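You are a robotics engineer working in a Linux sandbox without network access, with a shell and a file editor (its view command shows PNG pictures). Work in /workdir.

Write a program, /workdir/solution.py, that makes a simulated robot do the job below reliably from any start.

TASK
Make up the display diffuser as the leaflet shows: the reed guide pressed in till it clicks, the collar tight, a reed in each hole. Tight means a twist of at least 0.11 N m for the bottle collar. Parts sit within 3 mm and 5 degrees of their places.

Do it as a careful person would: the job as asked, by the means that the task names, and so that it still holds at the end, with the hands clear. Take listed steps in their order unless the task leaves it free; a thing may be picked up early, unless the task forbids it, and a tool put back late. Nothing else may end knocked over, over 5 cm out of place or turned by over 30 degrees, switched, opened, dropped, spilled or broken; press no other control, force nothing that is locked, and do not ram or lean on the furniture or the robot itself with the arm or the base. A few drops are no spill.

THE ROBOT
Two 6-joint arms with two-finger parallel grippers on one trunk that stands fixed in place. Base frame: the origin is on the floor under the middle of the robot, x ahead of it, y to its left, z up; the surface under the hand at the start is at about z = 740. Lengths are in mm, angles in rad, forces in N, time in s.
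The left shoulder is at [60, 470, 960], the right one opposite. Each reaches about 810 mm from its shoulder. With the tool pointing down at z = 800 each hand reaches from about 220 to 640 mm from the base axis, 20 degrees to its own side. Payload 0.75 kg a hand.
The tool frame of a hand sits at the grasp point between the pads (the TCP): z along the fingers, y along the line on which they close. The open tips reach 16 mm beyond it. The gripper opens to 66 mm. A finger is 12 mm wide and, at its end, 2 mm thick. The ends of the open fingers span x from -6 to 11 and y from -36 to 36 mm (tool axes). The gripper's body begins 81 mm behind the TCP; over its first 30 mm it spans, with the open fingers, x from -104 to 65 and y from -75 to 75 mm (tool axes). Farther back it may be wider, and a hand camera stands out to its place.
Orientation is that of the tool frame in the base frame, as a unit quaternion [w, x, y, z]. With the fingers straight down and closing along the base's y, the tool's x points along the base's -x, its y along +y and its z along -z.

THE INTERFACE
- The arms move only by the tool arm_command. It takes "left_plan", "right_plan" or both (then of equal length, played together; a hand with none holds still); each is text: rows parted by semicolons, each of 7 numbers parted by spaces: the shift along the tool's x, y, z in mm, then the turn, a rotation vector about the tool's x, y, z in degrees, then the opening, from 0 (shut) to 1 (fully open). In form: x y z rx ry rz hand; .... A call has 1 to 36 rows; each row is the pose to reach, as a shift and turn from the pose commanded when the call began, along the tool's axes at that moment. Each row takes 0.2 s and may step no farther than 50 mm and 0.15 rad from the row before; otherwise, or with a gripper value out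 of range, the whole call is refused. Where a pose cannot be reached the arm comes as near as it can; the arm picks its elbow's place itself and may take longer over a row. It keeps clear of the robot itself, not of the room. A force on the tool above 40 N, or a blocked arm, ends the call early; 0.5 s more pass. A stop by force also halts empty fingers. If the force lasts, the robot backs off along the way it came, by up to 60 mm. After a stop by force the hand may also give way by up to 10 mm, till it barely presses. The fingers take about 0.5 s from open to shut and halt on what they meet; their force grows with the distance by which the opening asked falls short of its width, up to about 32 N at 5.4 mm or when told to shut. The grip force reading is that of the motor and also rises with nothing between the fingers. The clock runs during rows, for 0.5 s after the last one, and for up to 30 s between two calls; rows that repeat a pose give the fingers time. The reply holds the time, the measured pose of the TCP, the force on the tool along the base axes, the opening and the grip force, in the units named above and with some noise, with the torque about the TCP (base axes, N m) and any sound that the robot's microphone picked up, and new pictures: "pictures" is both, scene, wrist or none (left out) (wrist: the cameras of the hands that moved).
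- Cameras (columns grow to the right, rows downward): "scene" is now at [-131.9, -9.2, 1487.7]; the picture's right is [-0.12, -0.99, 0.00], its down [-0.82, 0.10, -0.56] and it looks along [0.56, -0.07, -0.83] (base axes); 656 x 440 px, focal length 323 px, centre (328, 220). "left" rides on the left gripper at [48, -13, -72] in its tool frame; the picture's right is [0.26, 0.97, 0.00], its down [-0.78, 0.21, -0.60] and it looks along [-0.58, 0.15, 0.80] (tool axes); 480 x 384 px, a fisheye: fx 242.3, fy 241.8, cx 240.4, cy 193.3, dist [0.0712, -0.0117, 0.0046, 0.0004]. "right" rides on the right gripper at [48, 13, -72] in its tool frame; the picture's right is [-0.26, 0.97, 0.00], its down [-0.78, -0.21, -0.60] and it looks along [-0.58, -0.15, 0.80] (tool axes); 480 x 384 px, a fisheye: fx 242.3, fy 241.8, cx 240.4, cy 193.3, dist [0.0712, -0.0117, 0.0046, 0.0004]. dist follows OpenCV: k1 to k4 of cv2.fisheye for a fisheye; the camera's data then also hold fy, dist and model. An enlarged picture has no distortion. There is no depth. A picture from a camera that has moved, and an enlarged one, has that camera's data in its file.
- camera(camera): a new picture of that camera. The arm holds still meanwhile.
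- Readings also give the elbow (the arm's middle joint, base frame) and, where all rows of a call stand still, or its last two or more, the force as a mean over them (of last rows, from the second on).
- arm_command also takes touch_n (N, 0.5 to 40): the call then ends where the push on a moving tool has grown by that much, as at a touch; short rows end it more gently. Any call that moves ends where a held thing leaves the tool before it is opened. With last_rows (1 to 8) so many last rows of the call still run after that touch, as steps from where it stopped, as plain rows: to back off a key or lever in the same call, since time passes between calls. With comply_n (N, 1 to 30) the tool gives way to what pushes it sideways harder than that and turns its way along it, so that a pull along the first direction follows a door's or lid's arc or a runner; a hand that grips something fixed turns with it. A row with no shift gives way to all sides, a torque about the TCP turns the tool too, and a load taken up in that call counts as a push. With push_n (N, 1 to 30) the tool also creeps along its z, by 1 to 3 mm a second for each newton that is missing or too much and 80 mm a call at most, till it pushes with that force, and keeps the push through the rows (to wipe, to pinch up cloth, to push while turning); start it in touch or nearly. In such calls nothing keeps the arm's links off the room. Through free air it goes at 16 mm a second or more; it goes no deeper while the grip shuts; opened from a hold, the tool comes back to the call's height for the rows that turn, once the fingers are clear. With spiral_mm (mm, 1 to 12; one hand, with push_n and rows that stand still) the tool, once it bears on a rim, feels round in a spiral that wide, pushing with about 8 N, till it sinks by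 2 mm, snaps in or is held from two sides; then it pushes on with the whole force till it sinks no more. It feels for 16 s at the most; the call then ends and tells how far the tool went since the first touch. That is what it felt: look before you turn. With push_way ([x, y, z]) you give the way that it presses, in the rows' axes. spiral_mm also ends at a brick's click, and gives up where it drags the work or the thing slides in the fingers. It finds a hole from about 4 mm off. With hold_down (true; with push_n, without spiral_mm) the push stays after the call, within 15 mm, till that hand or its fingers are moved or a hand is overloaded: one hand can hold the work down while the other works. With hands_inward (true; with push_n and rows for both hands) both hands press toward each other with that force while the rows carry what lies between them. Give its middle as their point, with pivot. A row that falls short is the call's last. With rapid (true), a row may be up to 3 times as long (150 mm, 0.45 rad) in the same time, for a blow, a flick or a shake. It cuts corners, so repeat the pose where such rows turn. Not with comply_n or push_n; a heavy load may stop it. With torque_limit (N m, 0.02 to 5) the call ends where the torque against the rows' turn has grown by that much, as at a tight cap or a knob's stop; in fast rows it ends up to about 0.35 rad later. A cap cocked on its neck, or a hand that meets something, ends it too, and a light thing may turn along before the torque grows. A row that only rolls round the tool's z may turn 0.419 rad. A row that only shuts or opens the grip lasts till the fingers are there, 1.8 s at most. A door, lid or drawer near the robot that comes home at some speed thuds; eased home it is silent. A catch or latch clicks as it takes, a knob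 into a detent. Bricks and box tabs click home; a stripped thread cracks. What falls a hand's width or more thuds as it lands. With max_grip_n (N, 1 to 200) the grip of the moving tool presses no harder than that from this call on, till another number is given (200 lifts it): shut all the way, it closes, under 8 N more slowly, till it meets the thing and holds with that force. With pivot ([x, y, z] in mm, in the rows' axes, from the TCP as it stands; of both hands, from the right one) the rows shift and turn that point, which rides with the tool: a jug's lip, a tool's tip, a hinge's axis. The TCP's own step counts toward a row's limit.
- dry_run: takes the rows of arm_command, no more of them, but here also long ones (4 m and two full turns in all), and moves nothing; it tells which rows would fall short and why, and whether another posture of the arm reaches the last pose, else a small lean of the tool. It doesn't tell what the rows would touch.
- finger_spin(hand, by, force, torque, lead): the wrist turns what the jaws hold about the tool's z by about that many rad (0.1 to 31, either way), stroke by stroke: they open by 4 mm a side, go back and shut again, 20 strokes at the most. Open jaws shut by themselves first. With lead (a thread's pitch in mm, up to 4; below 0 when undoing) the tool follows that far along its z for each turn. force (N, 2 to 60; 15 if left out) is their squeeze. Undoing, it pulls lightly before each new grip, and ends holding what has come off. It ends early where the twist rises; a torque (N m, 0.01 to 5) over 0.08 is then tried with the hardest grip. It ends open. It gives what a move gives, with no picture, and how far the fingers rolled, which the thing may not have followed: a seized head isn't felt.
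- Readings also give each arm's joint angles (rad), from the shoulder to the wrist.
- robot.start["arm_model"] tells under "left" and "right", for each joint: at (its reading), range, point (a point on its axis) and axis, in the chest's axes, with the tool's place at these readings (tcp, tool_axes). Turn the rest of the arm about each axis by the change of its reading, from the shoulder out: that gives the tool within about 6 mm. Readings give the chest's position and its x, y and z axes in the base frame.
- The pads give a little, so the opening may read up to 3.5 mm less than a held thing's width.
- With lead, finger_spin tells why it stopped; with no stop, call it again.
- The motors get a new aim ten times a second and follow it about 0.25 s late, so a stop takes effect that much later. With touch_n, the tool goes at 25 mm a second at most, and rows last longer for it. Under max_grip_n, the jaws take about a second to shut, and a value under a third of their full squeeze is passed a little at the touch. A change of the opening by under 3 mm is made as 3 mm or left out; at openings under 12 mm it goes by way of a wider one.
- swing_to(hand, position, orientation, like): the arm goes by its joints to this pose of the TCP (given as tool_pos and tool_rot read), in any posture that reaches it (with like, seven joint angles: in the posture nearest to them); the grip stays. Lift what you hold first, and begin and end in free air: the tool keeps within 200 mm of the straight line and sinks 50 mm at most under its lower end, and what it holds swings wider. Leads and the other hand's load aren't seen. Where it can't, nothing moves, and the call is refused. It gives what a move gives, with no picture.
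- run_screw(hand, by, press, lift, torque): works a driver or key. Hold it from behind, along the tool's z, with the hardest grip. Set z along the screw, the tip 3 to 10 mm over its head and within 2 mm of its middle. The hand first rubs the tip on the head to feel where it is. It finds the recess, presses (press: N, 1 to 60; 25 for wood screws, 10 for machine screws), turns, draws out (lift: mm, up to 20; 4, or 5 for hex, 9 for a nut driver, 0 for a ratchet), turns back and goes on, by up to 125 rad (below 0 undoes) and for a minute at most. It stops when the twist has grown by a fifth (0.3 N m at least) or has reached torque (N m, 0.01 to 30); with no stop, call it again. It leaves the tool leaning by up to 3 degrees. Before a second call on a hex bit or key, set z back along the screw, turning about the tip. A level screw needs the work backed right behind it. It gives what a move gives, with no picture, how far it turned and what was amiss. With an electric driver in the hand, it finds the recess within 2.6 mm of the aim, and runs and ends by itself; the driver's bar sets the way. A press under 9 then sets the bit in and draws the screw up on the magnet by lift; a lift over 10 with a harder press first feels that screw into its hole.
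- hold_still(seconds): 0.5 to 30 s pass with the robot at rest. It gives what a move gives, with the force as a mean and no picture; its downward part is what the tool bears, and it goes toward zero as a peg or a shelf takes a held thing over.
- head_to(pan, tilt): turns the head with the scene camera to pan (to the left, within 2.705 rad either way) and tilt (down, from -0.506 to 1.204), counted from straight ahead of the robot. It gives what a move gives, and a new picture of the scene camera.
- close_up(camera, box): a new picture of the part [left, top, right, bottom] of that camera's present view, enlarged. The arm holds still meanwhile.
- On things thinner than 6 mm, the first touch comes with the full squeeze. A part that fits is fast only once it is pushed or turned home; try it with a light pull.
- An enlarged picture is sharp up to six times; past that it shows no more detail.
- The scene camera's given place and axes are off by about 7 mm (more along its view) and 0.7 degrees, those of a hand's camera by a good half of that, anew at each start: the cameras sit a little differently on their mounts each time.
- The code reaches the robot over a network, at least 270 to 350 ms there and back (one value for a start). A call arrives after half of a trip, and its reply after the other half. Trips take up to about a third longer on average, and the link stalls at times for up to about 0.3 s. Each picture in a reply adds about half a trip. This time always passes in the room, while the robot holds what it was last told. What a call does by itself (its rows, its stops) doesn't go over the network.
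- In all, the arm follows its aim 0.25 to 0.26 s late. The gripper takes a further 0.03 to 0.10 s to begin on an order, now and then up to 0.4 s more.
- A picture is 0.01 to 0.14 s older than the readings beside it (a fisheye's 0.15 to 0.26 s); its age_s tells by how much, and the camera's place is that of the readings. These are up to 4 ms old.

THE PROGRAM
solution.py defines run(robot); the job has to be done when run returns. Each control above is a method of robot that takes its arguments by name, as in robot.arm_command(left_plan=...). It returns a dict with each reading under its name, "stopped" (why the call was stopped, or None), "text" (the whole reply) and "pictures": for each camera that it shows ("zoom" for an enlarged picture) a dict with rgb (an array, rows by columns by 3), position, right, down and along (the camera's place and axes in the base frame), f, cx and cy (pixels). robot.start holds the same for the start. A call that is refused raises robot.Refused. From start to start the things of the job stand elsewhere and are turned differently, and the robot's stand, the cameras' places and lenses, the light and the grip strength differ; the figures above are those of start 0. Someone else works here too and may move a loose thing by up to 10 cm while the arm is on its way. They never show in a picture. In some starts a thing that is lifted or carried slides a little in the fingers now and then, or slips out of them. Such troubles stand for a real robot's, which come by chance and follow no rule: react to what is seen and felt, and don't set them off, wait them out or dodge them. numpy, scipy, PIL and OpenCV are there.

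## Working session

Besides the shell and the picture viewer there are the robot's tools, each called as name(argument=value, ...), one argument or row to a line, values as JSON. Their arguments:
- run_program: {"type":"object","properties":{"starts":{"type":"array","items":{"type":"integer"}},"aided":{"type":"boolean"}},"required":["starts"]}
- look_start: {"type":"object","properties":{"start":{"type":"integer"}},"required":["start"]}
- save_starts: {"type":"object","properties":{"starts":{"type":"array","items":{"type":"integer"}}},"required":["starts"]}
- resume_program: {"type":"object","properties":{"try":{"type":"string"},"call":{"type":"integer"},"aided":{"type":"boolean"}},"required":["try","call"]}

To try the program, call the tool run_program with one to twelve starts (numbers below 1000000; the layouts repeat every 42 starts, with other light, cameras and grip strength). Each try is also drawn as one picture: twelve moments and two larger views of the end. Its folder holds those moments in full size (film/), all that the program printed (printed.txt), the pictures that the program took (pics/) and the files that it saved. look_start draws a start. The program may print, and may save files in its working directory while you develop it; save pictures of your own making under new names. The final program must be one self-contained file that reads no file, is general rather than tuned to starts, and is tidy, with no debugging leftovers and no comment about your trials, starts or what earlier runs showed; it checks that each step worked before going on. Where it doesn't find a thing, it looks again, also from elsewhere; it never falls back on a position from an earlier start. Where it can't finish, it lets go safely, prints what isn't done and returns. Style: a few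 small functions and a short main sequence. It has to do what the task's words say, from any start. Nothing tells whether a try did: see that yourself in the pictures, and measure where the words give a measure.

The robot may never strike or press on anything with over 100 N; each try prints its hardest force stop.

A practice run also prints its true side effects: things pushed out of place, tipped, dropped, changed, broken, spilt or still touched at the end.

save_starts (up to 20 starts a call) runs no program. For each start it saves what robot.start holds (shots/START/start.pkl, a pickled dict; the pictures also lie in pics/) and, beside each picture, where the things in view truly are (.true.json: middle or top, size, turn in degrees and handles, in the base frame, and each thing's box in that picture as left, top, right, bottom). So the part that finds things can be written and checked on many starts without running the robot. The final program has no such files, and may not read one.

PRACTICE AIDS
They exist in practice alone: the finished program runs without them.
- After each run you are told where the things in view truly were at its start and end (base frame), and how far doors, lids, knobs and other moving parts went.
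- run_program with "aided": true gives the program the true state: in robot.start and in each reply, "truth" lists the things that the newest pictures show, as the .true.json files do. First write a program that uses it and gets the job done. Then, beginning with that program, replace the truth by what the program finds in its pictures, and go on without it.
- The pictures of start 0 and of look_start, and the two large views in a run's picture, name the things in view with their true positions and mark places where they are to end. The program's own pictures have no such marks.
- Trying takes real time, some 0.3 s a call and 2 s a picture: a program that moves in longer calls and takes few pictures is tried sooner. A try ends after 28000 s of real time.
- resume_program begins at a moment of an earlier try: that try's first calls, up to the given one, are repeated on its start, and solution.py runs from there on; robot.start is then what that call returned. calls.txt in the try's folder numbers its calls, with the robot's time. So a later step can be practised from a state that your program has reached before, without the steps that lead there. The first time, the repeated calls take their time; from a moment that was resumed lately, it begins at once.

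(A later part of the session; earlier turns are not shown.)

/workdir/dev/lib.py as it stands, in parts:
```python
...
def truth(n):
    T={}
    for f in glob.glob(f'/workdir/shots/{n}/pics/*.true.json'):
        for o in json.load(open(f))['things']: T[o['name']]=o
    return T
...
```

```bash
cd /workdir; for f in hook e5 util e13 e14 lib; do echo "### $f"; cat dev/$f.py; done
```

```text
### hook

import pickle, time, io, os
np.set_printoptions(precision=2, suppress=True, linewidth=200)
class Recorder:
    def __init__(s, robot):
        s.r=robot; s.start=robot.start; s.Refused=robot.Refused; s.log=[('start',{},dict(robot.start))]; s.truth={}; s.t=0; s.n=0; s.reeds=[]; s.note(robot.start)
    def note(s,r):
        s.t=r.get('time',s.t)
        if r.get('truth'): s.lasttruth=r['truth']; s.reeds=[o for o in r['truth'] if o['name']=='diffuser reed']
        for o in r.get('truth') or []: s.truth[o['name']]=o
    def __getattr__(s,name):
        def f(**kw):
            r=getattr(s.r,name)(**kw); s.n+=1; s.log.append((name,kw,dict(r))); s.note(r); return r
        return f
    def mark(s,tag,**kw): s.log.append(('mark',{'tag':tag},kw))
    def save(s): pickle.dump(s.log,open('log.pkl','wb'))
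    def keep(s,name,obj):
        G=globals()
        class P(pickle.Pickler):
            def persistent_id(_,o):
                if o is s: return 'robot'
                if isinstance(o,(type,Shape)) :
                    for k,v in G.items():
                        if v is o and (isinstance(o,Shape) or o.__module__==G['__name__']): return k
            def reducer_override(_,o):
                if not isinstance(o,(type,Shape,Recorder,tuple)) and type(o).__module__==G['__name__'] and hasattr(o,'__dict__') and not callable(o): return (object.__new__,(type(o),),o.__dict__)
                return NotImplemented
        with open('state_%s.pkl'%name,'wb') as f: P(f).dump((s.n,s.truth,obj))
        print('KEPT',name,'at call',s.n,'t',s.t)
    def load(s,path):
        G=globals()
        class U(pickle.Unpickler):
            def persistent_load(_,k): return s if k=='robot' else G[k]
        s.n,s.truth,obj=U(open(path,'rb')).load(); return obj
### e5
def viewing(arm, target, distance, R):
    sweet = unit([-0.30, 0.1*arm.side, 0.95])
    return target - np.asarray(distance)[...,None] * (R @ sweet) - R @ arm.mount[0]
def within(q): return np.all((q>LOWEST+0.05)&(q<HIGHEST-0.05),-1)
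def park(arm):
    arm.swing(arm.joints(arm.shoulder+[250,0,90], facing(0,0), np.zeros(6)))
def calibrate(arm, board):
    swing,pitch,roll,along,dist=grid([-.6,0,.6],[-.3,0,.3,.6],[-.9,0,.9],[-100,0,100],[230,320])
    target=board.seat+along[:,None]*board.R[:,1]
    R=facing(bearing(target-arm.shoulder)+swing,pitch,roll+swing); p=viewing(arm,target,dist,R)
    q=arm.joints(p,R,np.zeros(6))
    ok=within(q)&(p[:,2]>900)&(p[:,0]<board.centre[0]+110)&(p[:,1]*arm.side>-200)&(q[:,2]<2.3)&(q[:,4]>0.5)&(p[:,0]>260)
    q=q[ok]; w=np.array([3,2,2,1.5,1.5,0.7]); gap=1/(0.01+length((q-q.mean(0))*w)); print(len(q))
    for k in range(8):
        i=gap.argmax(); arm.swing(q[i]); p0=arm.pose()[0]; arm.look(board,0.11)
        d=length((q-q[i])*w); gap=d if k==0 else np.minimum(gap,d)
    e=arm.errors; print(np.degrees(e[:12]),e[12:18],np.degrees(e[18:]))
def setup(robot,hands=('left',)):
    T={o['name']:o for o in robot.start['truth']}
    arms={h:Arm(robot,h) for h in('left','right')}
    for a in arms.values(): park(a)
    scene=Scene(robot); B=np.array(robot.truth['diffuser parts board']['centre'][:2]); print('board',scene.board.centre[:2]-B)
    scene.view.p=scene.view.p+np.r_[B-scene.board.centre[:2],0]; scene.board=Board(B,0)
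    robot.mark('scene',p=scene.view.p,R=scene.view.R)
    for a in map(arms.get,hands):
        calibrate(a,scene.board)
        for w in ():
            a.grip(w); a.rest(); v=a.picture(); z=a.picture(a.pose()[0]+a.pose()[1]@[0,0,16],45)
            robot.mark('fingers',hand=a.name,width=a.width,pose=a.pose(),cam=a.camera_pose(),errors=a.errors,mount=a.mount)
        a.grip(66)
        park(a)
    return arms,scene
### util
def say(a,tag):
    r=a.reply; h=a.name; p,R=a.pose()
    extra=[l for l in r['text'].split('\n') if not l.startswith(('left_','right_','time','chest','head','left joints','right joints'))]
    print('%6.1f'%r['time'],tag,p,'tilt',np.degrees(R[:2,2]),'roll %.2f'%a.q[5],'F',a.force,'T',r[h+'_wrist_torque'],'w',a.width,'g',r[h+'_grip_force'],[e[:260] for e in extra])
def fitb(robot,views,body,spread,reaches,tag=''):
    f=fit_edges(views,body.shape.edges,body.p,body.R,spread,reaches)
    robot.mark('fit',views=[(v.index,v.p,v.R,np.packbits(v.hidden)) for v in views],name=body.shape.name,p=f.p,R=f.R,tag2=tag)
    return Body(body.shape,f.p,f.R),f.support
def snap(robot,cam,c,r):
    v=cam.picture(c,r); v.index=len(robot.log)-1; return v
def gap(robot,a,scene,held,target,rad=75,others=()):
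    """held part's pose with both views anchored on the target"""
    a.rest(); p,R=a.pose(); part=Body(held.shape,p+R@held.p,R@held.R); views=[]; sh=[]
    for cam in (scene,a):
        v=snap(robot,cam,(part.p+target.p)/2,rad).without(a.solids())
        t,s=fitb(robot,[v.without([part.hull(),*others])],target,[2,2,1,.002,.002,.01],(8,5,3,2,2),'anchor'); sh.append(t.p-target.p)
        views.append(v.placed(v.p-sh[-1],v.R))
    part2,s=fitb(robot,views,Body(part.shape,part.p-sh[1],part.R),[2,2,2,.03,.03,.03],(8,5,3,2,2),'held')
    print('  gap: anchors',*sh,'part',part2.p-target.p,np.degrees(part2.axis[:2]),'%.2f'%s)
    return Body(part.shape,(part2.p+sh[1]-p)@R,R.T@part2.R),Body(target.shape,target.p+sh[1],target.R)
def grab(robot,a,b,S,name,dz,roll=0,back=2.5):
    while True:
        c=np.array(robot.truth[name]['centre']); R=facing(bearing(c-a.shoulder),0,roll); off=dz*UP-back*R[:,0]; top=c[2]+S.height/2+16+25
        a.swing(a.joints(np.r_[c[:2],950],R)); a.glide(np.r_[c[:2],top],R); a.rest()
        part,s=fitb(robot,[snap(robot,a,c,1.25*np.hypot(S.radius,S.height/2)).without(a.solids()[:2])],Body(S,c),[3,3,1,.01,.01,.01],(16,10,6,3,2,2),'before'); g=part.p+off
        a.glide(g+10*UP,R); a.poise(g,R,within=1); say(a,'at')
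        a.grip(0); a.rest(); say(a,'shut'); p,R1=a.pose(); held=Body(S,(part.p-p)@R1,R1.T@part.R); held.p[1]=0
        a.glide(np.r_[g[:2],g[2]+40],R) and a.glide(np.r_[g[:2],910],R); a.rest(); say(a,'lifted')
        if a.width>10: return held
        a.grip(66); a.glide(np.r_[g[:2],950],R); robot.camera(camera='scene')
def pose_for(a,held,point,local,roll=0):
    R=facing(bearing(point-a.shoulder),0,roll); R=turn_onto(R@held.axis,UP)@R
    return point-R@held.at(local),R
def T(robot,*names): return [(robot.truth[n]['centre'],robot.truth[n]['yaw'],robot.truth[n]['tilt']) for n in names]
def tr(a):
    if a.trace: print('   poise',np.round(np.array(a.trace)@turn(a.q[0]*UP),1).tolist())
    a.trace=[]
def hang(r,held,point):
    p=point
    for k in range(3):
        R=facing(bearing(p-r.shoulder-r.errors[12:15]),np.pi/2); R=turn_onto(R@held.axis,-UP)@R; p=point-R@held.at(100*UP)
    return p,R
def mouth_of(robot,views,m,spread=(2,2,1,.005,.005,.05)):
    v=views[-1]; best=min((v.sample(v.rgb.max(2),v.project(m.p-1*UP+Mouth.holes@turn(y*UP).T)).astype(float).sum(),y) for y in np.radians(np.arange(0,72,3)))
    return fitb(robot,views,Body(Mouth,m.p,turn(best[1]*UP)),spread,(10,6,4,3,2,2),'mouth')
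### e13
def rgap(robot,r,cams,held,m,standing,spread,reaches):
    r.rest(); p,R=r.pose(); reed=Body(Reed,p+R@held.p,R@held.R); views=[]; sh=[]
    hulls=[s.hull() for s in standing]
    for cam in cams:
        v=snap(robot,cam,(m.p+reed.at(100*UP))/2+12*UP,45).without(hulls)
        t,s=fitb(robot,[v.without([reed.hull()])],m,[1.5,1.5,.3,.001,.001,.02],(8,5,3,2,2),'anchor'); sh.append(t.p-m.p); views.append(v.placed(v.p-sh[-1],v.R))
    Tip=type('Tip',(),dict(name='reed',edges=staticmethod(lambda eye:(lambda P,Tn:(P[:200]-100*UP,Tn[:200]))(*Reed.edges(eye+100*UP)))))
    f=fit_edges(views,Tip.edges,reed.at(100*UP),reed.R,spread,reaches); reed2=Body(Reed,f.p-100*f.R[:,2],f.R)
    robot.mark('fit',views=[(v.index,v.p,v.R,np.packbits(v.hidden)) for v in views],name='reed',p=reed2.p,R=reed2.R,tag2='reed')
    print('   anchors',*sh,'tip moved',f.p-reed.at(100*UP),'axis',np.degrees(reed2.axis[:2]),'%.2f'%f.support,f.count)
    return Body(Reed,(reed2.p-p)@R,R.T@reed2.R)
def pickreed(robot,r,b,x):
  while True:
    g=b.at(x,-280,761.5); R=np.column_stack([[0,1,0],[1,0,0],[0,0,-1.]]); r.follow(r.aims([r.joints(g+250*UP,R,np.zeros(6))])); r.grip(18); r.glide(g+50*UP,R); r.rest()
    reed,s=fitb(robot,[snap(robot,r,g+[0,15,0],45).without(r.solids()[:2])],Body(Reed,b.at(x,-190,761.5),turn([-np.pi/2,0,0])),[3,5,.3,.002,.002,.02],(24,16,10,6,3,2,2),'reed'); print(reed.p,reed.axis,s)
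    g=reed.at(-100*UP)+11*UP+2*R[:,0]; r.glide(g+12*UP,R); r.poise(g,R,within=.8); r.trace=[]; r.grip(0); r.rest(); p,R1=r.pose(); held=Body(Reed,(reed.p-p)@R1,R1.T@reed.R); print(held.p,held.axis)
    r.glide(g+40*UP,R); r.glide(g+240*UP,R); say(r,'up')
    if r.width>1: return held
    raise Failed('slip')
def run(robot):
    robot=Recorder(robot); t0=time.time()
    try:
        arms,scene,plinth,bottle,held=robot.load('/workdir/runs/022_start0/state_reedheld.pkl'); a=arms['left']; r=arms['right']; b=scene.board; top=plinth.p+94*UP
        R=facing(-np.pi/2,0.3); eye=top-200*heading(-np.pi/2)+150*UP; a.swing(a.joints(eye-R@a.mount[0],R)); a.rest()
        m,s=mouth_of(robot,[snap(robot,scene,top,25),snap(robot,a,top,25)],Body(Mouth,top)); print(m.p,m.axis,s)
        d=heading(bearing(top-r.shoulder)); holes=sorted(m.at(Mouth.holes),key=lambda h:-h@d); standing=[]; tip=100*UP
        for k,(hole,drop) in enumerate(zip(holes,(3,12,12,20,12))):
            if k: held=pickreed(robot,r,b,-44+22*k)
            spot=m.p+[-22,-22,25]
            r.follow(r.aims([r.joints(*hang(r,held,spot+40*UP-100*d),np.zeros(6)),r.joints(*hang(r,held,spot),np.zeros(6))])); say(r,'beside')
            held=rgap(robot,r,(scene,a),held,m,standing,[3,3,.01,.02,.02,.02],(24,16,10,6,3,2,2))
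            r.glide(*hang(r,held,hole+15*UP))
            for attempt in range(6):
                r.poise(*hang(r,held,hole+6*UP),held.at(tip)); tr(r)
                held=rgap(robot,r,(scene,a),held,m,standing,[1,1,.01,.005,.005,.005],(5,3,2,2)); p,R=hang(r,held,hole+6*UP); o=r.off(p,R,held.at(tip)); print('   off',o)
                if length(o[:2])>0.5: r.poise(p,R,held.at(tip)); tr(r)
                ok=r.feel(-16*UP); print('   feel',ok,r.off(p,R,held.at(tip))+6*UP)
                if ok: break
                rgap(robot,r,(scene,a),held,m,standing,[1,1,.01,.005,.005,.005],(5,3,2,2))
            else: raise Failed('lodged')
            p,R=hang(r,held,hole-(90-drop)*UP); r.glide(p,R,step=6); r.rest(); say(r,'deep'); print('   off',r.off(p,R,held.at(tip))); scene.picture(top+50*UP,90); print('  held',[(o['centre'],o['tilt']) for o in robot.reeds if o['tilt']<45])
            r.grip(14); r.rest(); r.glide(p+25*UP-10*d,R); r.glide(p+60*UP-100*d,R); scene.picture(top+50*UP,90); a.picture(top+50*UP,90); print('  REEDS',[(o['centre'],o['tilt']) for o in robot.reeds if o['tilt']<45],T(robot,'diffuser bottle'),'real %.0f'%(time.time()-t0))
            standing.append(Body(Reed,hole+10*UP))
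            robot.keep('reed%d'%k,(arms,scene,plinth,m,standing))
        robot.hold_still(seconds=30); scene.picture(top+50*UP,90); print('  REEDS',[(o['centre'],o['tilt']) for o in robot.reeds if o['tilt']<45])
    finally: robot.save()
### e14
def shoot(robot,cam,tag,c=None,r=None):
    v=cam.picture(c,r); robot.mark('view',kind=tag,index=len(robot.log)-1,p=v.p,R=v.R,cam=getattr(cam,'name','scene'),solids=cam.solids() if hasattr(cam,'solids') else []); return v
def run(robot):
    robot=Recorder(robot); t0=time.time()
    try:
        arms={h:Arm(robot,h) for h in('left','right')}
        for a in arms.values(): park(a)
        scene=Scene(robot); b=scene.board; B=np.array(robot.truth['diffuser parts board']['centre'][:2]); print('board',b.centre[:2]-B)
        shoot(robot,scene,'whole'); robot.mark('board',centre=b.centre,R=b.R)
        for y in (-300,0,300): shoot(robot,scene,'tile',np.array([420,y,TABLE]),230)
        for a in arms.values():
            calibrate(a,b)
            R=facing(-a.side*np.pi/2,0); a.swing(a.joints(np.array([280,a.side*280,960]),R,np.zeros(6))); a.rest(); shoot(robot,a,'strip'); park(a)
        robot.keep('cal',(arms,scene))
        for S,name in ((BOTTLE,'diffuser bottle'),(GUIDE,'reed guide'),(COLLAR,'bottle collar')):
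            c=np.array(robot.truth[name]['centre']); rad=1.5*np.hypot(S.radius,S.height/2)+10; shoot(robot,scene,S.name,c,rad)
            a=min(arms.values(),key=lambda a:length(a.shoulder-c))
            for pitch in (0,.2,.4):
                R=facing(bearing(c-a.shoulder),pitch); p=viewing(a,c,170+S.height/2,R); q=a.joints(p,R,np.zeros(6))
                if within(q) and q[2]>0.7: break
            print(name,c,p,q); a.swing(a.joints(p+60*UP,R,np.zeros(6))); a.glide(p,R); a.rest(); shoot(robot,a,S.name+' whole'); shoot(robot,a,S.name,c,rad); a.glide(p+60*UP,R); park(a)
        robot.mark('truth',truth=robot.truth); print('real',time.time()-t0)
    finally: robot.save()
### lib
import glob,pickle,json,time,sys,os
sys.path.insert(0,'/workdir/dev')
for _f in sorted(glob.glob('/workdir/src/p*.py')): exec(compile(open(_f).read(),_f,'exec'))
from PIL import Image
from mont import mont
np.set_printoptions(precision=2, suppress=True, linewidth=200)
def loadlog(n): return pickle.load(open(f'/workdir/runs/{n}/log.pkl','rb'))
def shot(n): return pickle.load(open(f'/workdir/shots/{n}/start.pkl','rb'))
def truth(n):
    T={}
    for f in glob.glob(f'/workdir/shots/{n}/pics/*.true.json'):
        for o in json.load(open(f))['things']: T[o['name']]=o
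    return T
def draw(view,P,z=2,col=(0,255,0),im=None,r=14):
    if im is None: im=cv2.resize(view.rgb,None,fx=z,fy=z,interpolation=cv2.INTER_CUBIC)
    for u in view.project(np.asarray(P,float).reshape(-1,3)):
        if np.abs(u).max()<5000: cv2.circle(im,tuple(np.int32(((u+.5)*z-.5)*16)),r,col,-1,cv2.LINE_AA,4)
    return im
COL=[(200,0,0),(0,140,0),(0,0,220),(200,120,0),(150,0,150),(0,150,150),(0,0,0)]
def plot(series,title='',w=500,h=300,lines=False):
    im=np.full((h,w,3),255,np.uint8); S=[(np.asarray(x,float),np.asarray(y,float)) for x,y in series if len(x)]
    X=np.concatenate([s[0] for s in S]); Y=np.concatenate([s[1] for s in S]); x0,x1,y0,y1=X.min(),X.max()+1e-9,Y.min(),Y.max()+1e-9
    f=lambda x,y:np.int32(np.column_stack([45+(x-x0)/(x1-x0)*(w-55),h-20-(y-y0)/(y1-y0)*(h-40)]))
    for t in np.linspace(0,1,5):
        u=f(np.array([x0+t*(x1-x0)]),np.array([y0+t*(y1-y0)]))[0]; cv2.line(im,(45,u[1]),(w,u[1]),(225,)*3); cv2.line(im,(u[0],20),(u[0],h-20),(225,)*3)
        cv2.putText(im,'%.3g'%(y0+t*(y1-y0)),(0,u[1]+4),0,.38,(0,0,0)); cv2.putText(im,'%.4g'%(x0+t*(x1-x0)),(u[0]-25,h-5),0,.38,(0,0,0))
    for k,(x,y) in enumerate(S):
        P=f(x,y)
        if lines: cv2.polylines(im,[P],False,COL[k%7],1,cv2.LINE_AA)
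        else:
            for u in P: cv2.circle(im,tuple(u),2,COL[k%7],-1)
    cv2.putText(im,title,(60,14),0,.45,(0,0,0)); return im
def views_of(run):
    log=loadlog(run); out=[]; T=None; B=None
    for n,kw,r in log:
        if n=='mark' and kw['tag']=='view':
            v=View(list(log[r['index']][2]['pictures'].values())[0]).placed(r['p'],r['R']); v.kind=r['kind']; v.cam=r['cam']; v.solids=r['solids']; out.append(v)
        if n=='mark' and kw['tag']=='truth': T=r['truth']
        if n=='mark' and kw['tag']=='board': B=r
    b=Board(B['centre'][:2],np.arctan2(B['R'][1,0],B['R'][0,0])); shift=np.r_[b.centre[:2]-T['diffuser parts board']['centre'][:2],0]
    return out,T,b,shift
```

```bash
cd /workdir; for f in t20 t21 t22 seen calls mont; do echo "### $f"; cat dev/$f.py; done; echo; echo '### stroke'; sed -n '/^def say/,$p' runs/021_start0/solution.py | head -120; ls runs | tr '\n' ' '; ls /tmp/*.pkl
```

```text
### t20
from lib import *
ims=[]
for s in (8,10,7,14,5):
    V,T,b,sh=views_of(f'025_start{s}')
    # for every view: the line (x,z) family through the outer boundary of the dark platform
    for v in V:
        if v.kind not in('whole','strip','collar whole'): continue
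        if v.cam=='scene': ys=np.arange(-300,300,10.)
        else: ys=v.p[1]-np.sign(v.p[1])*np.arange(0,120,4.)
        xs=np.arange(60,330,0.5); P=np.stack(np.broadcast_arrays(xs[None,:],ys[:,None],800.),-1)+sh
        u=v.project(P); im=v.sample(v.tone,u); ok=v.shows(u)
        prof=np.nanmedian(np.where(ok[...,None],im,np.nan),0); g=length(prof[4:]-prof[:-4]); pk=[i for i in range(1,len(g)-1) if g[i]>g[i-1] and g[i]>=g[i+1] and g[i]>0.25]
        print(s,v.cam,v.kind,'eye',(v.p-sh)[[0,2]],[(xs[i+2],round(float(g[i]),1)) for i in pk][:7])
### t21
from lib import *
RUNS=[f'025_start{s}' for s in (8,5,10,14,9,7)]+[f'026_start{s}' for s in (0,1,2,3,4,6,11,12,13,15,16,18)]
NAMES={'bottle':'diffuser bottle','reed guide':'reed guide','collar':'bottle collar'}
if not os.path.exists('/tmp/data.pkl'):
    D={}
    for r in RUNS:
        V,T,b,sh=views_of(r); D[r]=([dict(v.__dict__,tone=None) for v in V],T,b.centre[:2],sh)
    pickle.dump(D,open('/tmp/data.pkl','wb'))
def data():
    for r,(V,T,c,sh) in pickle.load(open('/tmp/data.pkl','rb')).items():
        W=[]
        for d in V:
            v=object.__new__(View); v.__dict__.update(d); v.tone=cv2.GaussianBlur(np.sqrt(v.rgb.astype(np.float32)+4),(0,0),0.7); W.append(v)
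        yield r,W,T,Board(c,0),sh
if __name__=='__main__':
    ims=[]
    for r,V,T,b,sh in data():
        cell=1.0; x,y=np.meshgrid(np.arange(160,b.centre[0]+260,cell),b.centre[1]+np.arange(-400,400,cell),indexing='ij'); P=np.stack([x,y,0*x+760],-1)
        best=np.zeros(x.shape,np.float32); rgb=np.zeros(x.shape+(3,),np.uint8)
        for v in V:
            if v.kind!='tile': continue
            u=v.project(P); t=v.sample(v.tone,u); ok=v.shows(u); rgb[ok]=v.sample(v.rgb,u)[ok]
            dx,dy=(cv2.Sobel(t,-1,*o)/8 for o in((1,0),(0,1))); n=np.sqrt((dx*dx+dy*dy).sum(2)); w=ok/(n+0.5)**1.5
            a,c,e=(cv2.GaussianBlur(np.float32((p*q).sum(2)*w),(0,0),9) for p,q in((dx,dx),(dx,dy),(dy,dy)))
            best=np.maximum(best,(a+e)/2-np.hypot((a-e)/2,c))
        pk=np.argwhere((best==cv2.dilate(best,np.ones((31,31))))&(best>0.02)); 
        for i,j in pk: cv2.circle(rgb,(j,i),4,(0,0,255),-1); cv2.putText(rgb,'%.0f'%(100*best[i,j]),(j+5,i),0,.5,(0,0,255),2)
        out=[]
        for k,n in NAMES.items():
            c=np.array(T[n]['centre'])+sh; d=length(P[pk[:,0],pk[:,1],:2]-c[:2]); i=d.argmin(); out.append('%s d=%.0f s=%.0f'%(k,d[i],100*best[tuple(pk[i])]))
        print(r,len(pk),out); ims.append(rgb[:520])
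    mont(ims[:9],'/tmp/m.png',3,.8)
### t22
from t21 import *
AX=[frame(np.cos(t)*UP+np.sin(t)*heading(a)) for t in np.radians(np.arange(0,181,15)) for a in np.linspace(0,2*np.pi,max(1,int(24*np.sin(t)+.5)),endpoint=False)]
def resting(view,S,point,rng,slack,b):
    u=view.project(point); bodies=[Body(S,view.on_level(u,(749 if np.all(np.abs(point-b.centre)[:2]<[95,310]) else 740)-(S.corners@R[2]).min()),R) for R in AX]
    s=np.arange(-rng,rng+.1,1.3*slack)
    return search([view],bodies,box(s,s,0),slack,[3,3,5,.1,.1,.1],12)
def ov(v,body,size=240,k=2.2):
    im=draw(v,body.at(body.shape.edges((v.p-body.p)@body.R)[0]),2,r=14); u=(v.project(body.p)+.5)*2; h=int(2*v.f[0]/length(body.p-v.p)*max(body.shape.radius,body.shape.height/2)*k*.8)
    return cv2.resize(cv2.getRectSubPix(im,(2*h,2*h),tuple(u)),(size,size),interpolation=cv2.INTER_AREA)
if __name__=='__main__':
    ims=[]; rng=np.random.default_rng(0); mode=sys.argv[1]
    for r,V,T,b,sh in data():
        out=[]
        for S in (BOTTLE,GUIDE,COLLAR):
            c=np.array(T[NAMES[S.name]]['centre'])+sh; t=time.time()
            if mode=='wrist':
                v=[v for v in V if v.kind==S.name and v.cam!='scene'][0]; v=v.without(v.solids[:2]); body=resting(v,S,c+np.r_[rng.uniform(-4,4,2),0],8,S.radius/14,b); body=search_near([v],body,4,.08)
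            else:
                v=min([v for v in V if v.kind=='tile'],key=lambda v:length(v.project(c)-v.size/2)); body=resting(v,S,c+np.r_[rng.uniform(-6,6,2),0],S.height/2+8,S.radius/12,b)
            d=body.p-c; out.append('%s %4.1f %4.1f t%3.0f/%3d m%4.1f s%.2f'%(S.name[-5:],length(d[:2]),d[2],np.degrees(angle(body.axis,UP)),T[NAMES[S.name]]['tilt'],body.merit,body.support)); ims.append(ov(v,body,200))
        print(r[9:].rjust(2),' | '.join(out),'%.1fs'%(time.time()-t))
    mont(ims,'/tmp/m.png',9,1)
### seen
from lib import *
SH={s.name:s for s in(BOTTLE,GUIDE,COLLAR,Plinth,Reed,Mouth)}
log=loadlog(sys.argv[1]); ims=[]; sel=eval('np.s_[%s]'%sys.argv[2]) if len(sys.argv)>2 else np.s_[:]; k=0
fits=[r for n,kw,r in log if n=='mark' and kw['tag']=='fit']; print(len(fits))
for r in np.array(fits)[sel]:
    for i,p,R,hid in r['views']:
        v=View(list(log[i][2]['pictures'].values())[0]).placed(p,R); S=SH[r['name']]
        im=draw(v,S.edges((v.p-r['p'])@r['R'])[0]@r['R'].T+r['p'],1,r=16); im[np.unpackbits(hid)[:im.size//3].reshape(im.shape[:2])>0,2]=110
        cv2.putText(im,r['tag2'],(30,20),0,.6,(255,255,0)); ims.append(im)
mont(ims,'/tmp/m.png',4,0.75)
### calls
from lib import *
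log=loadlog(sys.argv[1]); t0,t1=float(sys.argv[2]),float(sys.argv[3]); h=sys.argv[4] if len(sys.argv)>4 else 'left'; k=0
for n,kw,r in log[1:]:
    if n=='mark': continue
    k+=1
    if t0<=r.get('time',-1)<=t1:
        extra=[l for l in r['text'].split('\n') if not l.startswith(('left_','right_','time','chest','head','left joints','right joints'))]
        print(k,r['time'],n,{a:b for a,b in kw.items() if 'plan' not in a and a not in('position','orientation','like','box')},r[h+'_tool_pos'],'F',r[h+'_contact_force'],'T',r[h+'_wrist_torque'],'w',r[h+'_gripper_width'],r[h+'_grip_force'],r['stopped'] or '',extra or '')
### mont
import sys,numpy as np
from PIL import Image, ImageDraw
def mont(files,out,cols=2,scale=1.0):
    ims=[Image.open(f).convert('RGB') if isinstance(f,str) else Image.fromarray(f) for f in files]
    if scale!=1: ims=[i.resize((int(i.width*scale),int(i.height*scale)),Image.LANCZOS) for i in ims]
    w=max(i.width for i in ims);h=max(i.height for i in ims)
    rows=(len(ims)+cols-1)//cols
    M=Image.new('RGB',(w*cols,h*rows))
    for k,i in enumerate(ims):
        M.paste(i,((k%cols)*w,(k//cols)*h))
        ImageDraw.Draw(M).text(((k%cols)*w+3,(k//cols)*h+3),files[k].split('/')[-1] if isinstance(files[k],str) else str(k),fill=(0,255,255))
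    M.save(out)
if __name__=='__main__':
    mont(sys.argv[3:],'/tmp/m.png',int(sys.argv[1]),float(sys.argv[2]))

### stroke
def say(a,tag):
    r=a.reply; h=a.name; p,R=a.pose()
    extra=[l for l in r['text'].split('\n') if not l.startswith(('left_','right_','time','chest','head','left joints','right joints'))]
    print('%6.1f'%r['time'],tag,p,'tilt',np.degrees(R[:2,2]),'roll %.2f'%a.q[5],'F',a.force,'T',r[h+'_wrist_torque'],'w',a.width,'g',r[h+'_grip_force'],[e[:260] for e in extra])
def fitb(robot,views,body,spread,reaches,tag=''):
    f=fit_edges(views,body.shape.edges,body.p,body.R,spread,reaches)
    robot.mark('fit',views=[(v.index,v.p,v.R,np.packbits(v.hidden)) for v in views],name=body.shape.name,p=f.p,R=f.R,tag2=tag)
    return Body(body.shape,f.p,f.R),f.support
def snap(robot,cam,c,r):
    v=cam.picture(c,r); v.index=len(robot.log)-1; return v
def gap(robot,a,scene,held,target,rad=75,others=()):
    """held part's pose with both views anchored on the target"""
    a.rest(); p,R=a.pose(); part=Body(held.shape,p+R@held.p,R@held.R); views=[]; sh=[]
    for cam in (scene,a):
        v=snap(robot,cam,(part.p+target.p)/2,rad).without(a.solids())
        t,s=fitb(robot,[v.without([part.hull(),*others])],target,[2,2,1,.002,.002,.01],(8,5,3,2,2),'anchor'); sh.append(t.p-target.p)
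        views.append(v.placed(v.p-sh[-1],v.R))
    part2,s=fitb(robot,views,Body(part.shape,part.p-sh[1],part.R),[2,2,2,.03,.03,.03],(8,5,3,2,2),'held')
    print('  gap: anchors',*sh,'part',part2.p-target.p,np.degrees(part2.axis[:2]),'%.2f'%s)
    return Body(part.shape,(part2.p+sh[1]-p)@R,R.T@part2.R),Body(target.shape,target.p+sh[1],target.R)
def grab(robot,a,b,S,name,dz,roll=0,back=2.5):
    while True:
        c=np.array(robot.truth[name]['centre']); R=facing(bearing(c-a.shoulder),0,roll); off=dz*UP-back*R[:,0]; top=c[2]+S.height/2+16+25
        a.swing(a.joints(np.r_[c[:2],950],R)); a.glide(np.r_[c[:2],top],R); a.rest()
        part,s=fitb(robot,[snap(robot,a,c,1.25*np.hypot(S.radius,S.height/2)).without(a.solids()[:2])],Body(S,c),[3,3,1,.01,.01,.01],(16,10,6,3,2,2),'before'); g=part.p+off
        a.glide(g+10*UP,R); a.poise(g,R,within=1); say(a,'at')
        a.grip(0); a.rest(); say(a,'shut'); p,R1=a.pose(); held=Body(S,(part.p-p)@R1,R1.T@part.R); held.p[1]=0
        a.glide(np.r_[g[:2],g[2]+40],R) and a.glide(np.r_[g[:2],910],R); a.rest(); say(a,'lifted')
        if a.width>10: return held
        a.grip(66); a.glide(np.r_[g[:2],950],R); robot.camera(camera='scene')
def pose_for(a,held,point,local,roll=0):
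    R=facing(bearing(point-a.shoulder),0,roll); R=turn_onto(R@held.axis,UP)@R
    return point-R@held.at(local),R
def T(robot,*names): return [(robot.truth[n]['centre'],robot.truth[n]['yaw'],robot.truth[n]['tilt']) for n in names]
def tr(a):
    if a.trace: print('   poise',np.round(np.array(a.trace)@turn(a.q[0]*UP),1).tolist())
    a.trace=[]
def run(robot):
    robot=Recorder(robot)
    try:
        arms,scene,plinth,bottle,held=robot.load('/workdir/runs/018_start0/state_collarset.pkl'); a=arms['left']; b=scene.board
        def show(tag): say(a,tag); scene.picture(bottle.p+30*UP,70); print('    ',T(robot,'bottle collar','diffuser bottle','teak plinth'))
        def load(n):
            p,R=a.pose()
            for k in range(3): a.bear(n/3,p)
        def stroke(by,centre,pitch=3.0,**kw):
            p,R=forward(a.aim); c=p+R@centre; path=[a.aim]
            for s in np.linspace(0,by,int(by/0.13)+2)[1:]:
                Q=turn(s*R[:,2]); path.append(inverse(c+Q@(p-c)-s/6.283*pitch*UP,Q@R,path[-1]))
            return a.follow(path[1:],**kw)
        load(5); stroke(2.5,held.p,torque_limit=.15); show('first')
        for k in range(7):
            p,R=a.pose(); a.ease(); a.grip(52); 
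            R=facing(bearing(bottle.p-a.shoulder),0,-2.4); a.glide(p+25*UP,a.pose()[1]); a.follow(a.aims([a.joints(p+25*UP,R)])); a.rest()
            c,s=fitb(robot,[snap(robot,a,p-13*UP,40).without(a.solids())],Body(COLLAR,np.r_[plinth.p[:2],p[2]-14]),[2,2,2,.02,.02,.02],(12,8,5,3,2,2),'collar'); print('collar',c.p,np.degrees(c.axis[:2]),s)
            a.glide(c.p+18*UP,R); a.poise(c.p+13*UP,R); tr(a); a.grip(0); show('gripped'); load(12); say(a,'loaded'); robot.keep('stroke%d'%k,(arms,scene,plinth,bottle))
            ok=stroke(4.8,np.zeros(3),torque_limit=.15); show('stroke')
            if not ok: break
    finally: robot.save()
002_start0 003_start0 004_start0 004_start11 005_start0 005_start6 006_start0 007_start0 007_start9 008_start0 009_start0 010_start0 011_start0 012_start0 013_start0 014_start0 015_start0 016_start0 017_start0 018_start0 019_start0 020_start0 021_start0 022_start0 023_start0 024_start0 025_start10 025_start14 025_start5 025_start7 025_start8 025_start9 026_start0 026_start1 026_start11 026_start12 026_start13 026_start15 026_start16 026_start18 026_start2 026_start3 026_start4 026_start6 /tmp/data.pkl
/tmp/pnp.pkl
/tmp/sc_004_start0.pkl
/tmp/sc_004_start11.pkl
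```

```bash
cd /workdir/dev; cat > t30.py <<'E'
from lib import *
for s in range(20):
    T=truth(s); B=np.array(T['diffuser parts board']['centre'])
    o=[f'{s:2d} B {B[0]:.0f},{B[1]:.0f}']
    for n in ('diffuser bottle','reed guide','bottle collar'):
        if n in T: t=T[n]; c=np.array(t['centre']); o.append(f"{n[-6:]} ({c[0]:.0f},{c[1]:.0f},{c[2]:.0f}) rel({c[0]-B[0]:.0f},{c[1]-B[1]:.0f}) t{t['tilt']}")
        else: o.append(n+' hidden')
    print(' | '.join(o))
print(set(truth(0).keys()))
print(truth(0)['diffuser reed'])
print({k:v for k,v in truth(0).items() if 'leaf' in k or 'card' in k})
E
python3 t30.py; python3 mont.py 4 0.75 $(for s in 0 5 7 8 9 10 14 15; do echo ../shots/$s/pics/*scene.png; done)
```

```text
 0 B 380,50 | bottle (420,200,792) rel(40,150) t0 |  guide (355,200,756) rel(-25,150) t0 | collar (411,271,761) rel(31,221) t0
 1 B 430,100 | bottle (510,252,792) rel(80,152) t0 |  guide (322,303,748) rel(-108,203) t5 | collar (406,330,761) rel(-24,230) t0
 2 B 480,0 | bottle (553,191,792) rel(73,191) t0 |  guide (413,182,756) rel(-67,182) t0 | collar (429,244,761) rel(-51,244) t0
 3 B 330,50 | bottle (406,212,792) rel(76,162) t0 |  guide (330,189,756) rel(0,139) t0 | collar (223,264,758) rel(-107,214) t18
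 4 B 480,0 | bottle (559,184,792) rel(79,184) t0 |  guide (372,178,748) rel(-108,178) t5 | collar (439,224,761) rel(-41,224) t0
 5 B 380,-150 | bottle (544,-266,768) rel(164,-116) t90 |  guide (467,12,756) rel(87,162) t0 | collar (482,82,759) rel(102,232) t23
 6 B 330,0 | bottle (445,164,788) rel(115,164) t15 |  guide (346,123,756) rel(16,123) t0 | collar (270,216,761) rel(-60,216) t0
 7 B 330,-100 | bottle (445,-67,788) rel(115,33) t15 |  guide (243,-181,756) rel(-87,-81) t0 | collar (200,127,752) rel(-130,227) t0
 8 B 330,-50 | bottle (421,158,792) rel(91,208) t0 |  guide (468,-45,748) rel(138,5) t180 | collar (189,170,752) rel(-141,220) t0
 9 B 380,-150 | bottle (499,-137,788) rel(119,13) t13 |  guide (520,36,747) rel(140,186) t180 | collar (365,89,761) rel(-15,239) t0
10 B 330,-100 | bottle (337,105,792) rel(7,205) t0 |  guide (218,-172,754) rel(-112,-72) t71 | collar (218,6,757) rel(-112,106) t15
11 B 330,-50 | bottle (420,110,792) rel(90,160) t0 |  guide (310,86,756) rel(-20,136) t0 | collar (330,195,761) rel(0,245) t0
12 B 430,-100 | bottle (548,-94,788) rel(118,6) t14 |  guide (478,76,756) rel(48,176) t0 | collar (294,-80,752) rel(-136,20) t0
13 B 430,-100 | bottle (480,100,792) rel(50,200) t0 |  guide (540,-10,747) rel(110,90) t0 | collar (397,141,761) rel(-33,241) t0
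14 B 480,50 | bottle (557,217,792) rel(77,167) t0 |  guide (595,-31,754) rel(115,-81) t90 | collar (333,300,752) rel(-147,250) t0
15 B 330,100 | bottle (445,-8,788) rel(115,-108) t15 |  guide (240,25,756) rel(-90,-75) t0 | collar (199,187,752) rel(-131,87) t0
16 B 380,50 | bottle (495,244,788) rel(115,194) t16 |  guide (418,252,756) rel(38,202) t0 | collar (335,264,761) rel(-45,214) t0
17 B 380,-100 | bottle (421,77,792) rel(41,177) t0 |  guide (297,-200,756) rel(-83,-100) t0 | collar (300,131,761) rel(-80,231) t0
18 B 330,-100 | bottle (413,77,792) rel(83,177) t0 |  guide (321,81,756) rel(-9,181) t0 | collar (431,158,760) rel(101,258) t24
19 B 380,-50 | bottle (420,100,792) rel(40,150) t0 |  guide (348,130,756) rel(-32,180) t0 | collar (441,190,761) rel(61,240) t0
{'teak plinth', 'bottle collar', 'diffuser reed', 'reed guide', 'diffuser bottle', 'diffuser parts board'}
{'name': 'diffuser reed', 'centre': [424.0, -140.0, 762.0], 'size': [3.0, 3.0, 200.0], 'yaw': -180.0, 'tilt': 90, 'foot_top_z': [760.0, 763.0], 'box': [4, 56, 97, 109]}
{}
```

View /tmp/m.png

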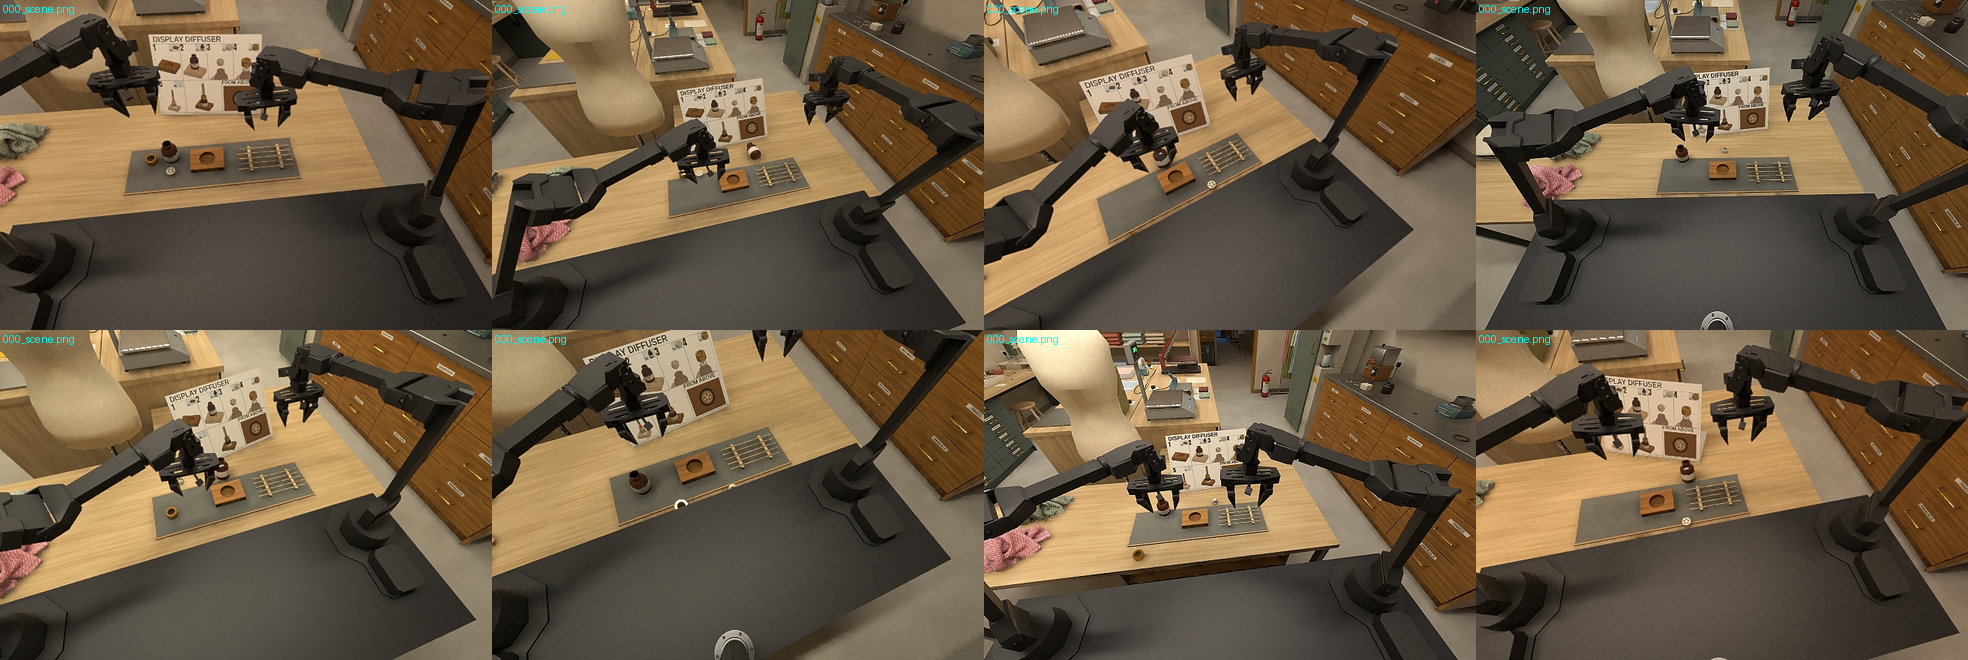

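```bash
cd /workdir; sed -n '/^def run/,$p' runs/018_start0/solution.py | cut -c1-260; cut -c1-200 runs/018_start0/printed.txt | head -40; echo; cut -c1-220 runs/021_start0/printed.txt | head -40
```

```text
def run(robot):
    robot=Recorder(robot)
    try:
        arms,scene,plinth,bottle,held=robot.load('/workdir/runs/017_start0/state_pressed.pkl'); a=arms['left']; b=scene.board
        p,R=a.pose(); q=a.q.copy(); a.command([(a.aim+q+a.droop)/2,q+a.droop]); say(a,'eased'); a.grip(45); a.glide(p+40*UP,R); a.rest()
        g,s=fitb(robot,[snap(robot,a,plinth.p+86*UP,30).without(a.solids())],Body(GUIDE,plinth.p+86.5*UP),[2,2,1,.01,.01,.01],(8,5,3,2,2),'seated'); print(g.p,T(robot,'reed guide'))
        a.grip(66); a.glide(np.r_[p[:2],950],R)
        robot.keep('guide',(arms,scene,plinth,bottle))
        held=grab(robot,a,b,COLLAR,'bottle collar',11+2); bottle=Body(BOTTLE,plinth.p+43*UP)
        p,R=pose_for(a,held,bottle.p+75*UP,-12*UP,-0.6); a.glide(p+20*UP,R); a.glide(p,R)
        robot.keep('collarheld',(arms,scene,plinth,bottle,held))
        for k in range(2):
            held,plinth=gap(robot,a,scene,held,plinth,90,[bottle.hull()]); tip=held.at(-12*UP); print(held.p,held.axis)
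            p,R=pose_for(a,held,plinth.p+94*UP,-12*UP,-0.6); a.glide(p+22*UP,R); a.glide(p+16*UP,R,step=3); creep(a,p+3*UP,R,tip,lag=9)
        held,plinth=gap(robot,a,scene,held,plinth,90,[bottle.hull()]); tip=held.at(-12*UP); p,R=pose_for(a,held,plinth.p+94*UP,-12*UP,-0.6)
        creep(a,p-22*UP,R,tip,step=1); scene.picture(bottle.p+30*UP,50); print(T(robot,'bottle collar','diffuser bottle'))
        robot.keep('collarset',(arms,scene,plinth,bottle,held))
        for k in range(12):
            a.command([a.aim+[0,0,0,0,0,.125],a.aim+[0,0,0,0,0,.25]]); say(a,'turn'); scene.picture(bottle.p+30*UP,70); print('    ',T(robot,'bottle collar','diffuser bottle','teak plinth'))
    finally: robot.save()
 510.0 eased [390.69  71.25 857.09] tilt [ 1.05 -1.24] roll -0.02 F [ 2.8 -2.9  5. ] T [0.23, 0.06, 0.02] w 28.8 g 32.1 []
[389.29  73.12 842.94] [([389.0, 73.0, 842.0], -63.0, 0)]
KEPT guide at call 408 t 518.0
 545.9 at [413.59 270.68 776.46] tilt [-0.23  0.14] roll -0.02 F [-3.2  1.3  0.6] T [-0.06, -0.03, 0.0] w 65.8 g 0.1 []
 549.4 shut [414.62 271.03 776.52] tilt [-0.05  0.28] roll -0.02 F [-1.4  0.3 -0.4] T [0.03, 0.05, 0.06] w 39.5 g 31.4 []
 553.9 lifted [412.42 270.53 910.83] tilt [ 0.03 -0.12] roll -0.02 F [-0.1  0.1 -3.1] T [0.02, -0.08, 0.03] w 39.5 g 31.8 []
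KEPT collarheld at call 436 t 558.1
  gap: anchors [-0.27 -0.65 -0.77] [ 0.22 -0.18 -0.27] part [  1.43  -0.27 131.66] [0.99 0.45] 0.59
[ 3.3  -0.15 13.1 ] [-0.02  0.01 -1.  ]
 [[ 0.9 -0.1  0.7 -0.3 -0.1 -0.1 -0.  -0.5 -0.6 -0.1  0.7  1.4  0.9  1.   0.1]
 [-0.2 -0.2 -0.2 -0.6 -0.5 -0.1 -0.  -0.1 -0.1 -0.   0.2  1.1  1.   1.   1.1]
 [13.4 10.9 10.7  9.1  8.7  6.8  6.7  4.9  4.7  4.6  4.3  3.6  1.6  1.2 -1.3]
 [ 0.2  0.1  0.2  0.4  0.4  0.3  0.2  0.8  0.1  0.7  1.3  1.   0.9  2.5  1.3]]
  gap: anchors [-0.25 -0.39 -0.81] [-0.09  0.03 -0.22] part [  1.07   0.77 107.03] [-1.72  0.7 ] 0.65
[ 2.69 -0.24 13.45] [-0.    0.01 -1.  ]
 [[ 1.8  1.2 -0.1 -1.1 -1.4 -1.4 -1.8]
 [ 0.8  1.3  1.4  1.5  1.4  1.1  1.3]
 [11.7  9.4  6.8  5.   4.3  2.1 -1. ]
 [ 1.1  1.1  1.   1.   1.5  0.5 -0.9]]
  gap: anchors [-0.31 -0.47 -0.43] [-0.28  0.14 -0.01] part [ -0.29   2.02 108.39] [ 0.53 -1.04] 0.69
 [[-1.6 -0.1 -0.1  0.8  1.9  2.4  1.1  0.2 -1.  -1.  -1.  -0.4]
 [ 1.1  0.4  0.1 -0.1 -0.2 -0.4 -0.4 -0.4 -0.2 -0.3 -0.3 -0.3]
 [23.1 23.  22.2 21.2 21.4 21.1 17.9 16.6 14.3 14.3 14.3 14.2]
 [-0.4  0.1  0.6  0.4  1.5  0.5  1.4  0.2  0.6  0.6  0.8  0.9]]
[([389.0, 72.0, 852.0], 29.0, 1), ([389.0, 73.0, 798.0], -102.0, 0)]
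KEPT collarset at call 484 t 608.8
 610.6 turn [391.83  72.4  866.92] tilt [0.24 0.72] roll -0.38 F [-1.7  2.7  0. ] T [-0.07, 0.03, 0.07] w 39.5 g 32.1 []
     [([389.0, 73.0, 852.0], 16.0, 1), ([389.0, 73.0, 798.0], -102.0, 0), ([389.0, 73.0, 761.0], -90.0, 0)]
 612.5 turn [391.55  72.19 866.84] tilt [0.2  0.69] roll -0.13 F [-3.   2.7 -0.8] T [-0.06, 0.03, 0.03] w 39.5 g 31.3 []
     [([390.0, 74.0, 852.0], 1.0, 1), ([389.0, 73.0, 798.0], -102.0, 1), ([389.0, 73.0, 761.0], -90.0, 0)]
 614.5 turn [391.41  71.81 866.75] tilt [0.23 0.68] roll 0.12 F [-1.7  2.2 -0.2] T [-0.08, -0.03, 0.04] w 39.5 g 32.0 []
     [([390.0, 74.0, 852.0], -13.0, 0), ([389.0, 73.0, 798.0], -102.0, 1), ([389.0, 73.0, 761.0], -90.0, 0)]
 616.4 turn [391.21  71.41 866.66] tilt [0.19 0.61] roll 0.37 F [-2.9  2.1 -0.6] T [-0.02, 0.01, 0.06] w 39.5 g 32.1 []
     [([391.0, 75.0, 852.0], -27.0, 0), ([390.0, 74.0, 799.0], -102.0, 2), ([389.0, 73.0, 761.0], -90.0, 0)]
 618.3 turn [391.3   71.43 866.64] tilt [0.25 0.66] roll 0.62 F [-1.3  2.5 -0.8] T [-0.06, -0.01, 0.08] w 39.5 g 31.9 []
     [([392.0, 75.0, 852.0], -42.0, 0), ([390.0, 74.0, 799.0], -102.0, 2), ([389.0, 73.0, 761.0], -90.0, 0)]
 620.2 turn [391.61  70.74 866.48] tilt [0.32 0.45] roll 0.87 F [-1.6  0.6  0.1] T [-0.05, -0.02, 0.06] w 39.5 g 32.3 []
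     [([394.0, 74.0, 852.0], -56.0, 0), ([391.0, 73.0, 799.0], -101.0, 3), ([389.0, 73.0, 761.0], -90.0, 0)]
 622.0 turn [391.41  71.23 866.25] tilt [0.29 0.62] roll 1.11 F [-0.7  1.1  0.2] T [-0.06, 0.02, 0.05] w 39.5 g 32.3 []
     [([394.0, 74.0, 851.0], -70.0, 0), ([391.0, 73.0, 799.0], -101.0, 3), ([389.0, 73.0, 761.0], -90.0, 0)]

 620.4 first [384.69  72.15 860.98] tilt [0.05 0.98] roll 1.86 F [ 3.9 -2.   6.8] T [0.03, -0.04, 0.08] w 39.5 g 32.0 []
     [([390.0, 73.0, 846.0], -113.0, 1), ([390.0, 73.0, 798.0], -113.0, 1), ([389.0, 73.0, 761.0], -90.0, 0)]
collar [388.68  74.32 846.79] [-0.4  0. ] 0.8082901554404145
   poise [[-0.6, 1.0, -0.8], [-0.1, -0.1, 1.6]]
 642.5 gripped [388.38  74.31 861.19] tilt [-0.09 -0.08] roll -2.41 F [-1.1  0.8  2.6] T [-0.07, -0.08, -0.02] w 40.0 g 31.6 []
     [([390.0, 73.0, 846.0], -113.0, 0), ([390.0, 73.0, 798.0], -113.0, 0), ([389.0, 73.0, 761.0], -90.0, 0)]
 646.4 loaded [388.31  74.19 861.08] tilt [-0.07 -0.11] roll -2.41 F [-0.7  0.6 15.6] T [-0.12, -0.01, -0.03] w 40.0 g 32.2 []
KEPT stroke0 at call 504 t 646.4
 656.8 stroke [388.68  74.33 857.98] tilt [-0.14  0.06] roll 2.37 F [ 0.7 -0.6 14.3] T [0.04, 0.01, 0.09] w 39.8 g 31.8 []
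     [([390.0, 73.0, 844.0], -25.0, 0), ([390.0, 73.0, 798.0], -114.0, 0), ([389.0, 73.0, 761.0], -91.0, 0)]
collar [388.57  73.86 844.68] [-0.41 -0.03] 0.8134715025906736
   poise [[0.5, 0.9, 1.5], [-0.7, 0.3, -0.8], [-1.8, -0.3, -1.9], [0.5, 0.2, 0.9]]
 684.5 gripped [388.73  73.44 858.36] tilt [ 0.05 -0.06] roll -2.41 F [ 0.6 -0.4  3.2] T [-0.04, -0.09, 0.0] w 40.2 g 32.5 []
     [([390.0, 73.0, 844.0], -25.0, 0), ([390.0, 73.0, 798.0], -114.0, 0), ([389.0, 73.0, 761.0], -91.0, 0)]
 688.5 loaded [388.11  73.31 857.96] tilt [-0.01 -0.11] roll -2.42 F [ 2.4 -2.7 16.1] T [0.07, 0.05, 0.0] w 40.2 g 31.3 []
KEPT stroke1 at call 524 t 688.5
 699.7 stroke [389.69  73.64 854.49] tilt [0.2  0.07] roll 2.37 F [-0.4 -0.1 13.1] T [0.04, -0.03, 0.09] w 39.8 g 30.1 []
     [([390.0, 73.0, 842.0], 64.0, 0), ([390.0, 73.0, 798.0], -114.0, 0), ([389.0, 73.0, 761.0], -91.0, 0)]
collar [388.76  72.99 842.39] [-0.49 -0.1 ] 0.7875647668393783
   poise [[0.5, 1.4, 0.6], [0.6, -1.6, 0.1], [-0.2, -0.3, 0.1]]
 724.6 gripped [388.45  73.05 855.2 ] tilt [-0.01  0.4 ] roll -2.42 F [1.2 0.4 4.3] T [-0.02, 0.08, -0.02] w 40.5 g 32.4 []
     [([390.0, 72.0, 842.0], 64.0, 0), ([390.0, 72.0, 798.0], -114.0, 0), ([389.0, 73.0, 761.0], -91.0, 0)]
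 728.5 loaded [388.55  72.95 855.21] tilt [-0.    0.28] roll -2.42 F [-0.5  0.5 15.8] T [-0.12, 0.08, -0.03] w 40.5 g 32.0 []
KEPT stroke2 at call 543 t 728.5
 740.8 stroke [388.23  74.2  851.17] tilt [-0.16  0.41] roll 2.37 F [ 1.1 -1.5 14.4] T [-0.11, -0.04, 0.27] w 39.5 g 31.9 []
     [([388.0, 73.0, 840.0], 156.0, 0), ([388.0, 73.0, 798.0], -155.0, 0), ([389.0, 73.0, 761.0], -91.0, 0)]
collar [388.48  73.59 838.29] [-4.16  4.06] 0.38578680203045684
   poise [[1.3, -0.0, 2.0], [-1.7, -0.0, -2.2], [-0.0, 1.0, 0.8], [-0.5, -0.8, 0.0], [-0.5, -1.4, 0.6], [0.8, -0.1, -1.2]]
 772.5 gripped [388.58  72.87 849.9 ] tilt [-0.17 -0.17] roll -2.41 F [-1.1  1.7  2.4] T [-0.08, -0.11, 0.0] w 40.0 g 32.2 []
     [([390.0, 73.0, 840.0], 157.0, 0), ([390.0, 73.0, 798.0], -154.0, 0), ([389.0, 73.0, 761.0], -91.0, 0)]
 776.3 loaded [388.17  73.05 849.66] tilt [-0.32  0.12] roll -2.41 F [-3.   2.2 13.2] T [-0.16, -0.16, -0.07] w 40.0 g 31.6 []
KEPT stroke3 at call 565 t 776.3
 777.7 stroke [387.46  72.71 848.95] tilt [-0.44  0.14] roll -2.32 F [-1.5  1.1 -0.6] T [-0.17, -0.11, -0.08] w 39.8 g 31.6 ['stopped in row 3 (left hand): the torque grew by the amount asked; the commanded pose is now t
     [([389.0, 74.0, 840.0], 154.0, 0), ([389.0, 74.0, 798.0], -157.0, 0), ([389.0, 73.0, 761.0], -91.0, 0)]
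```

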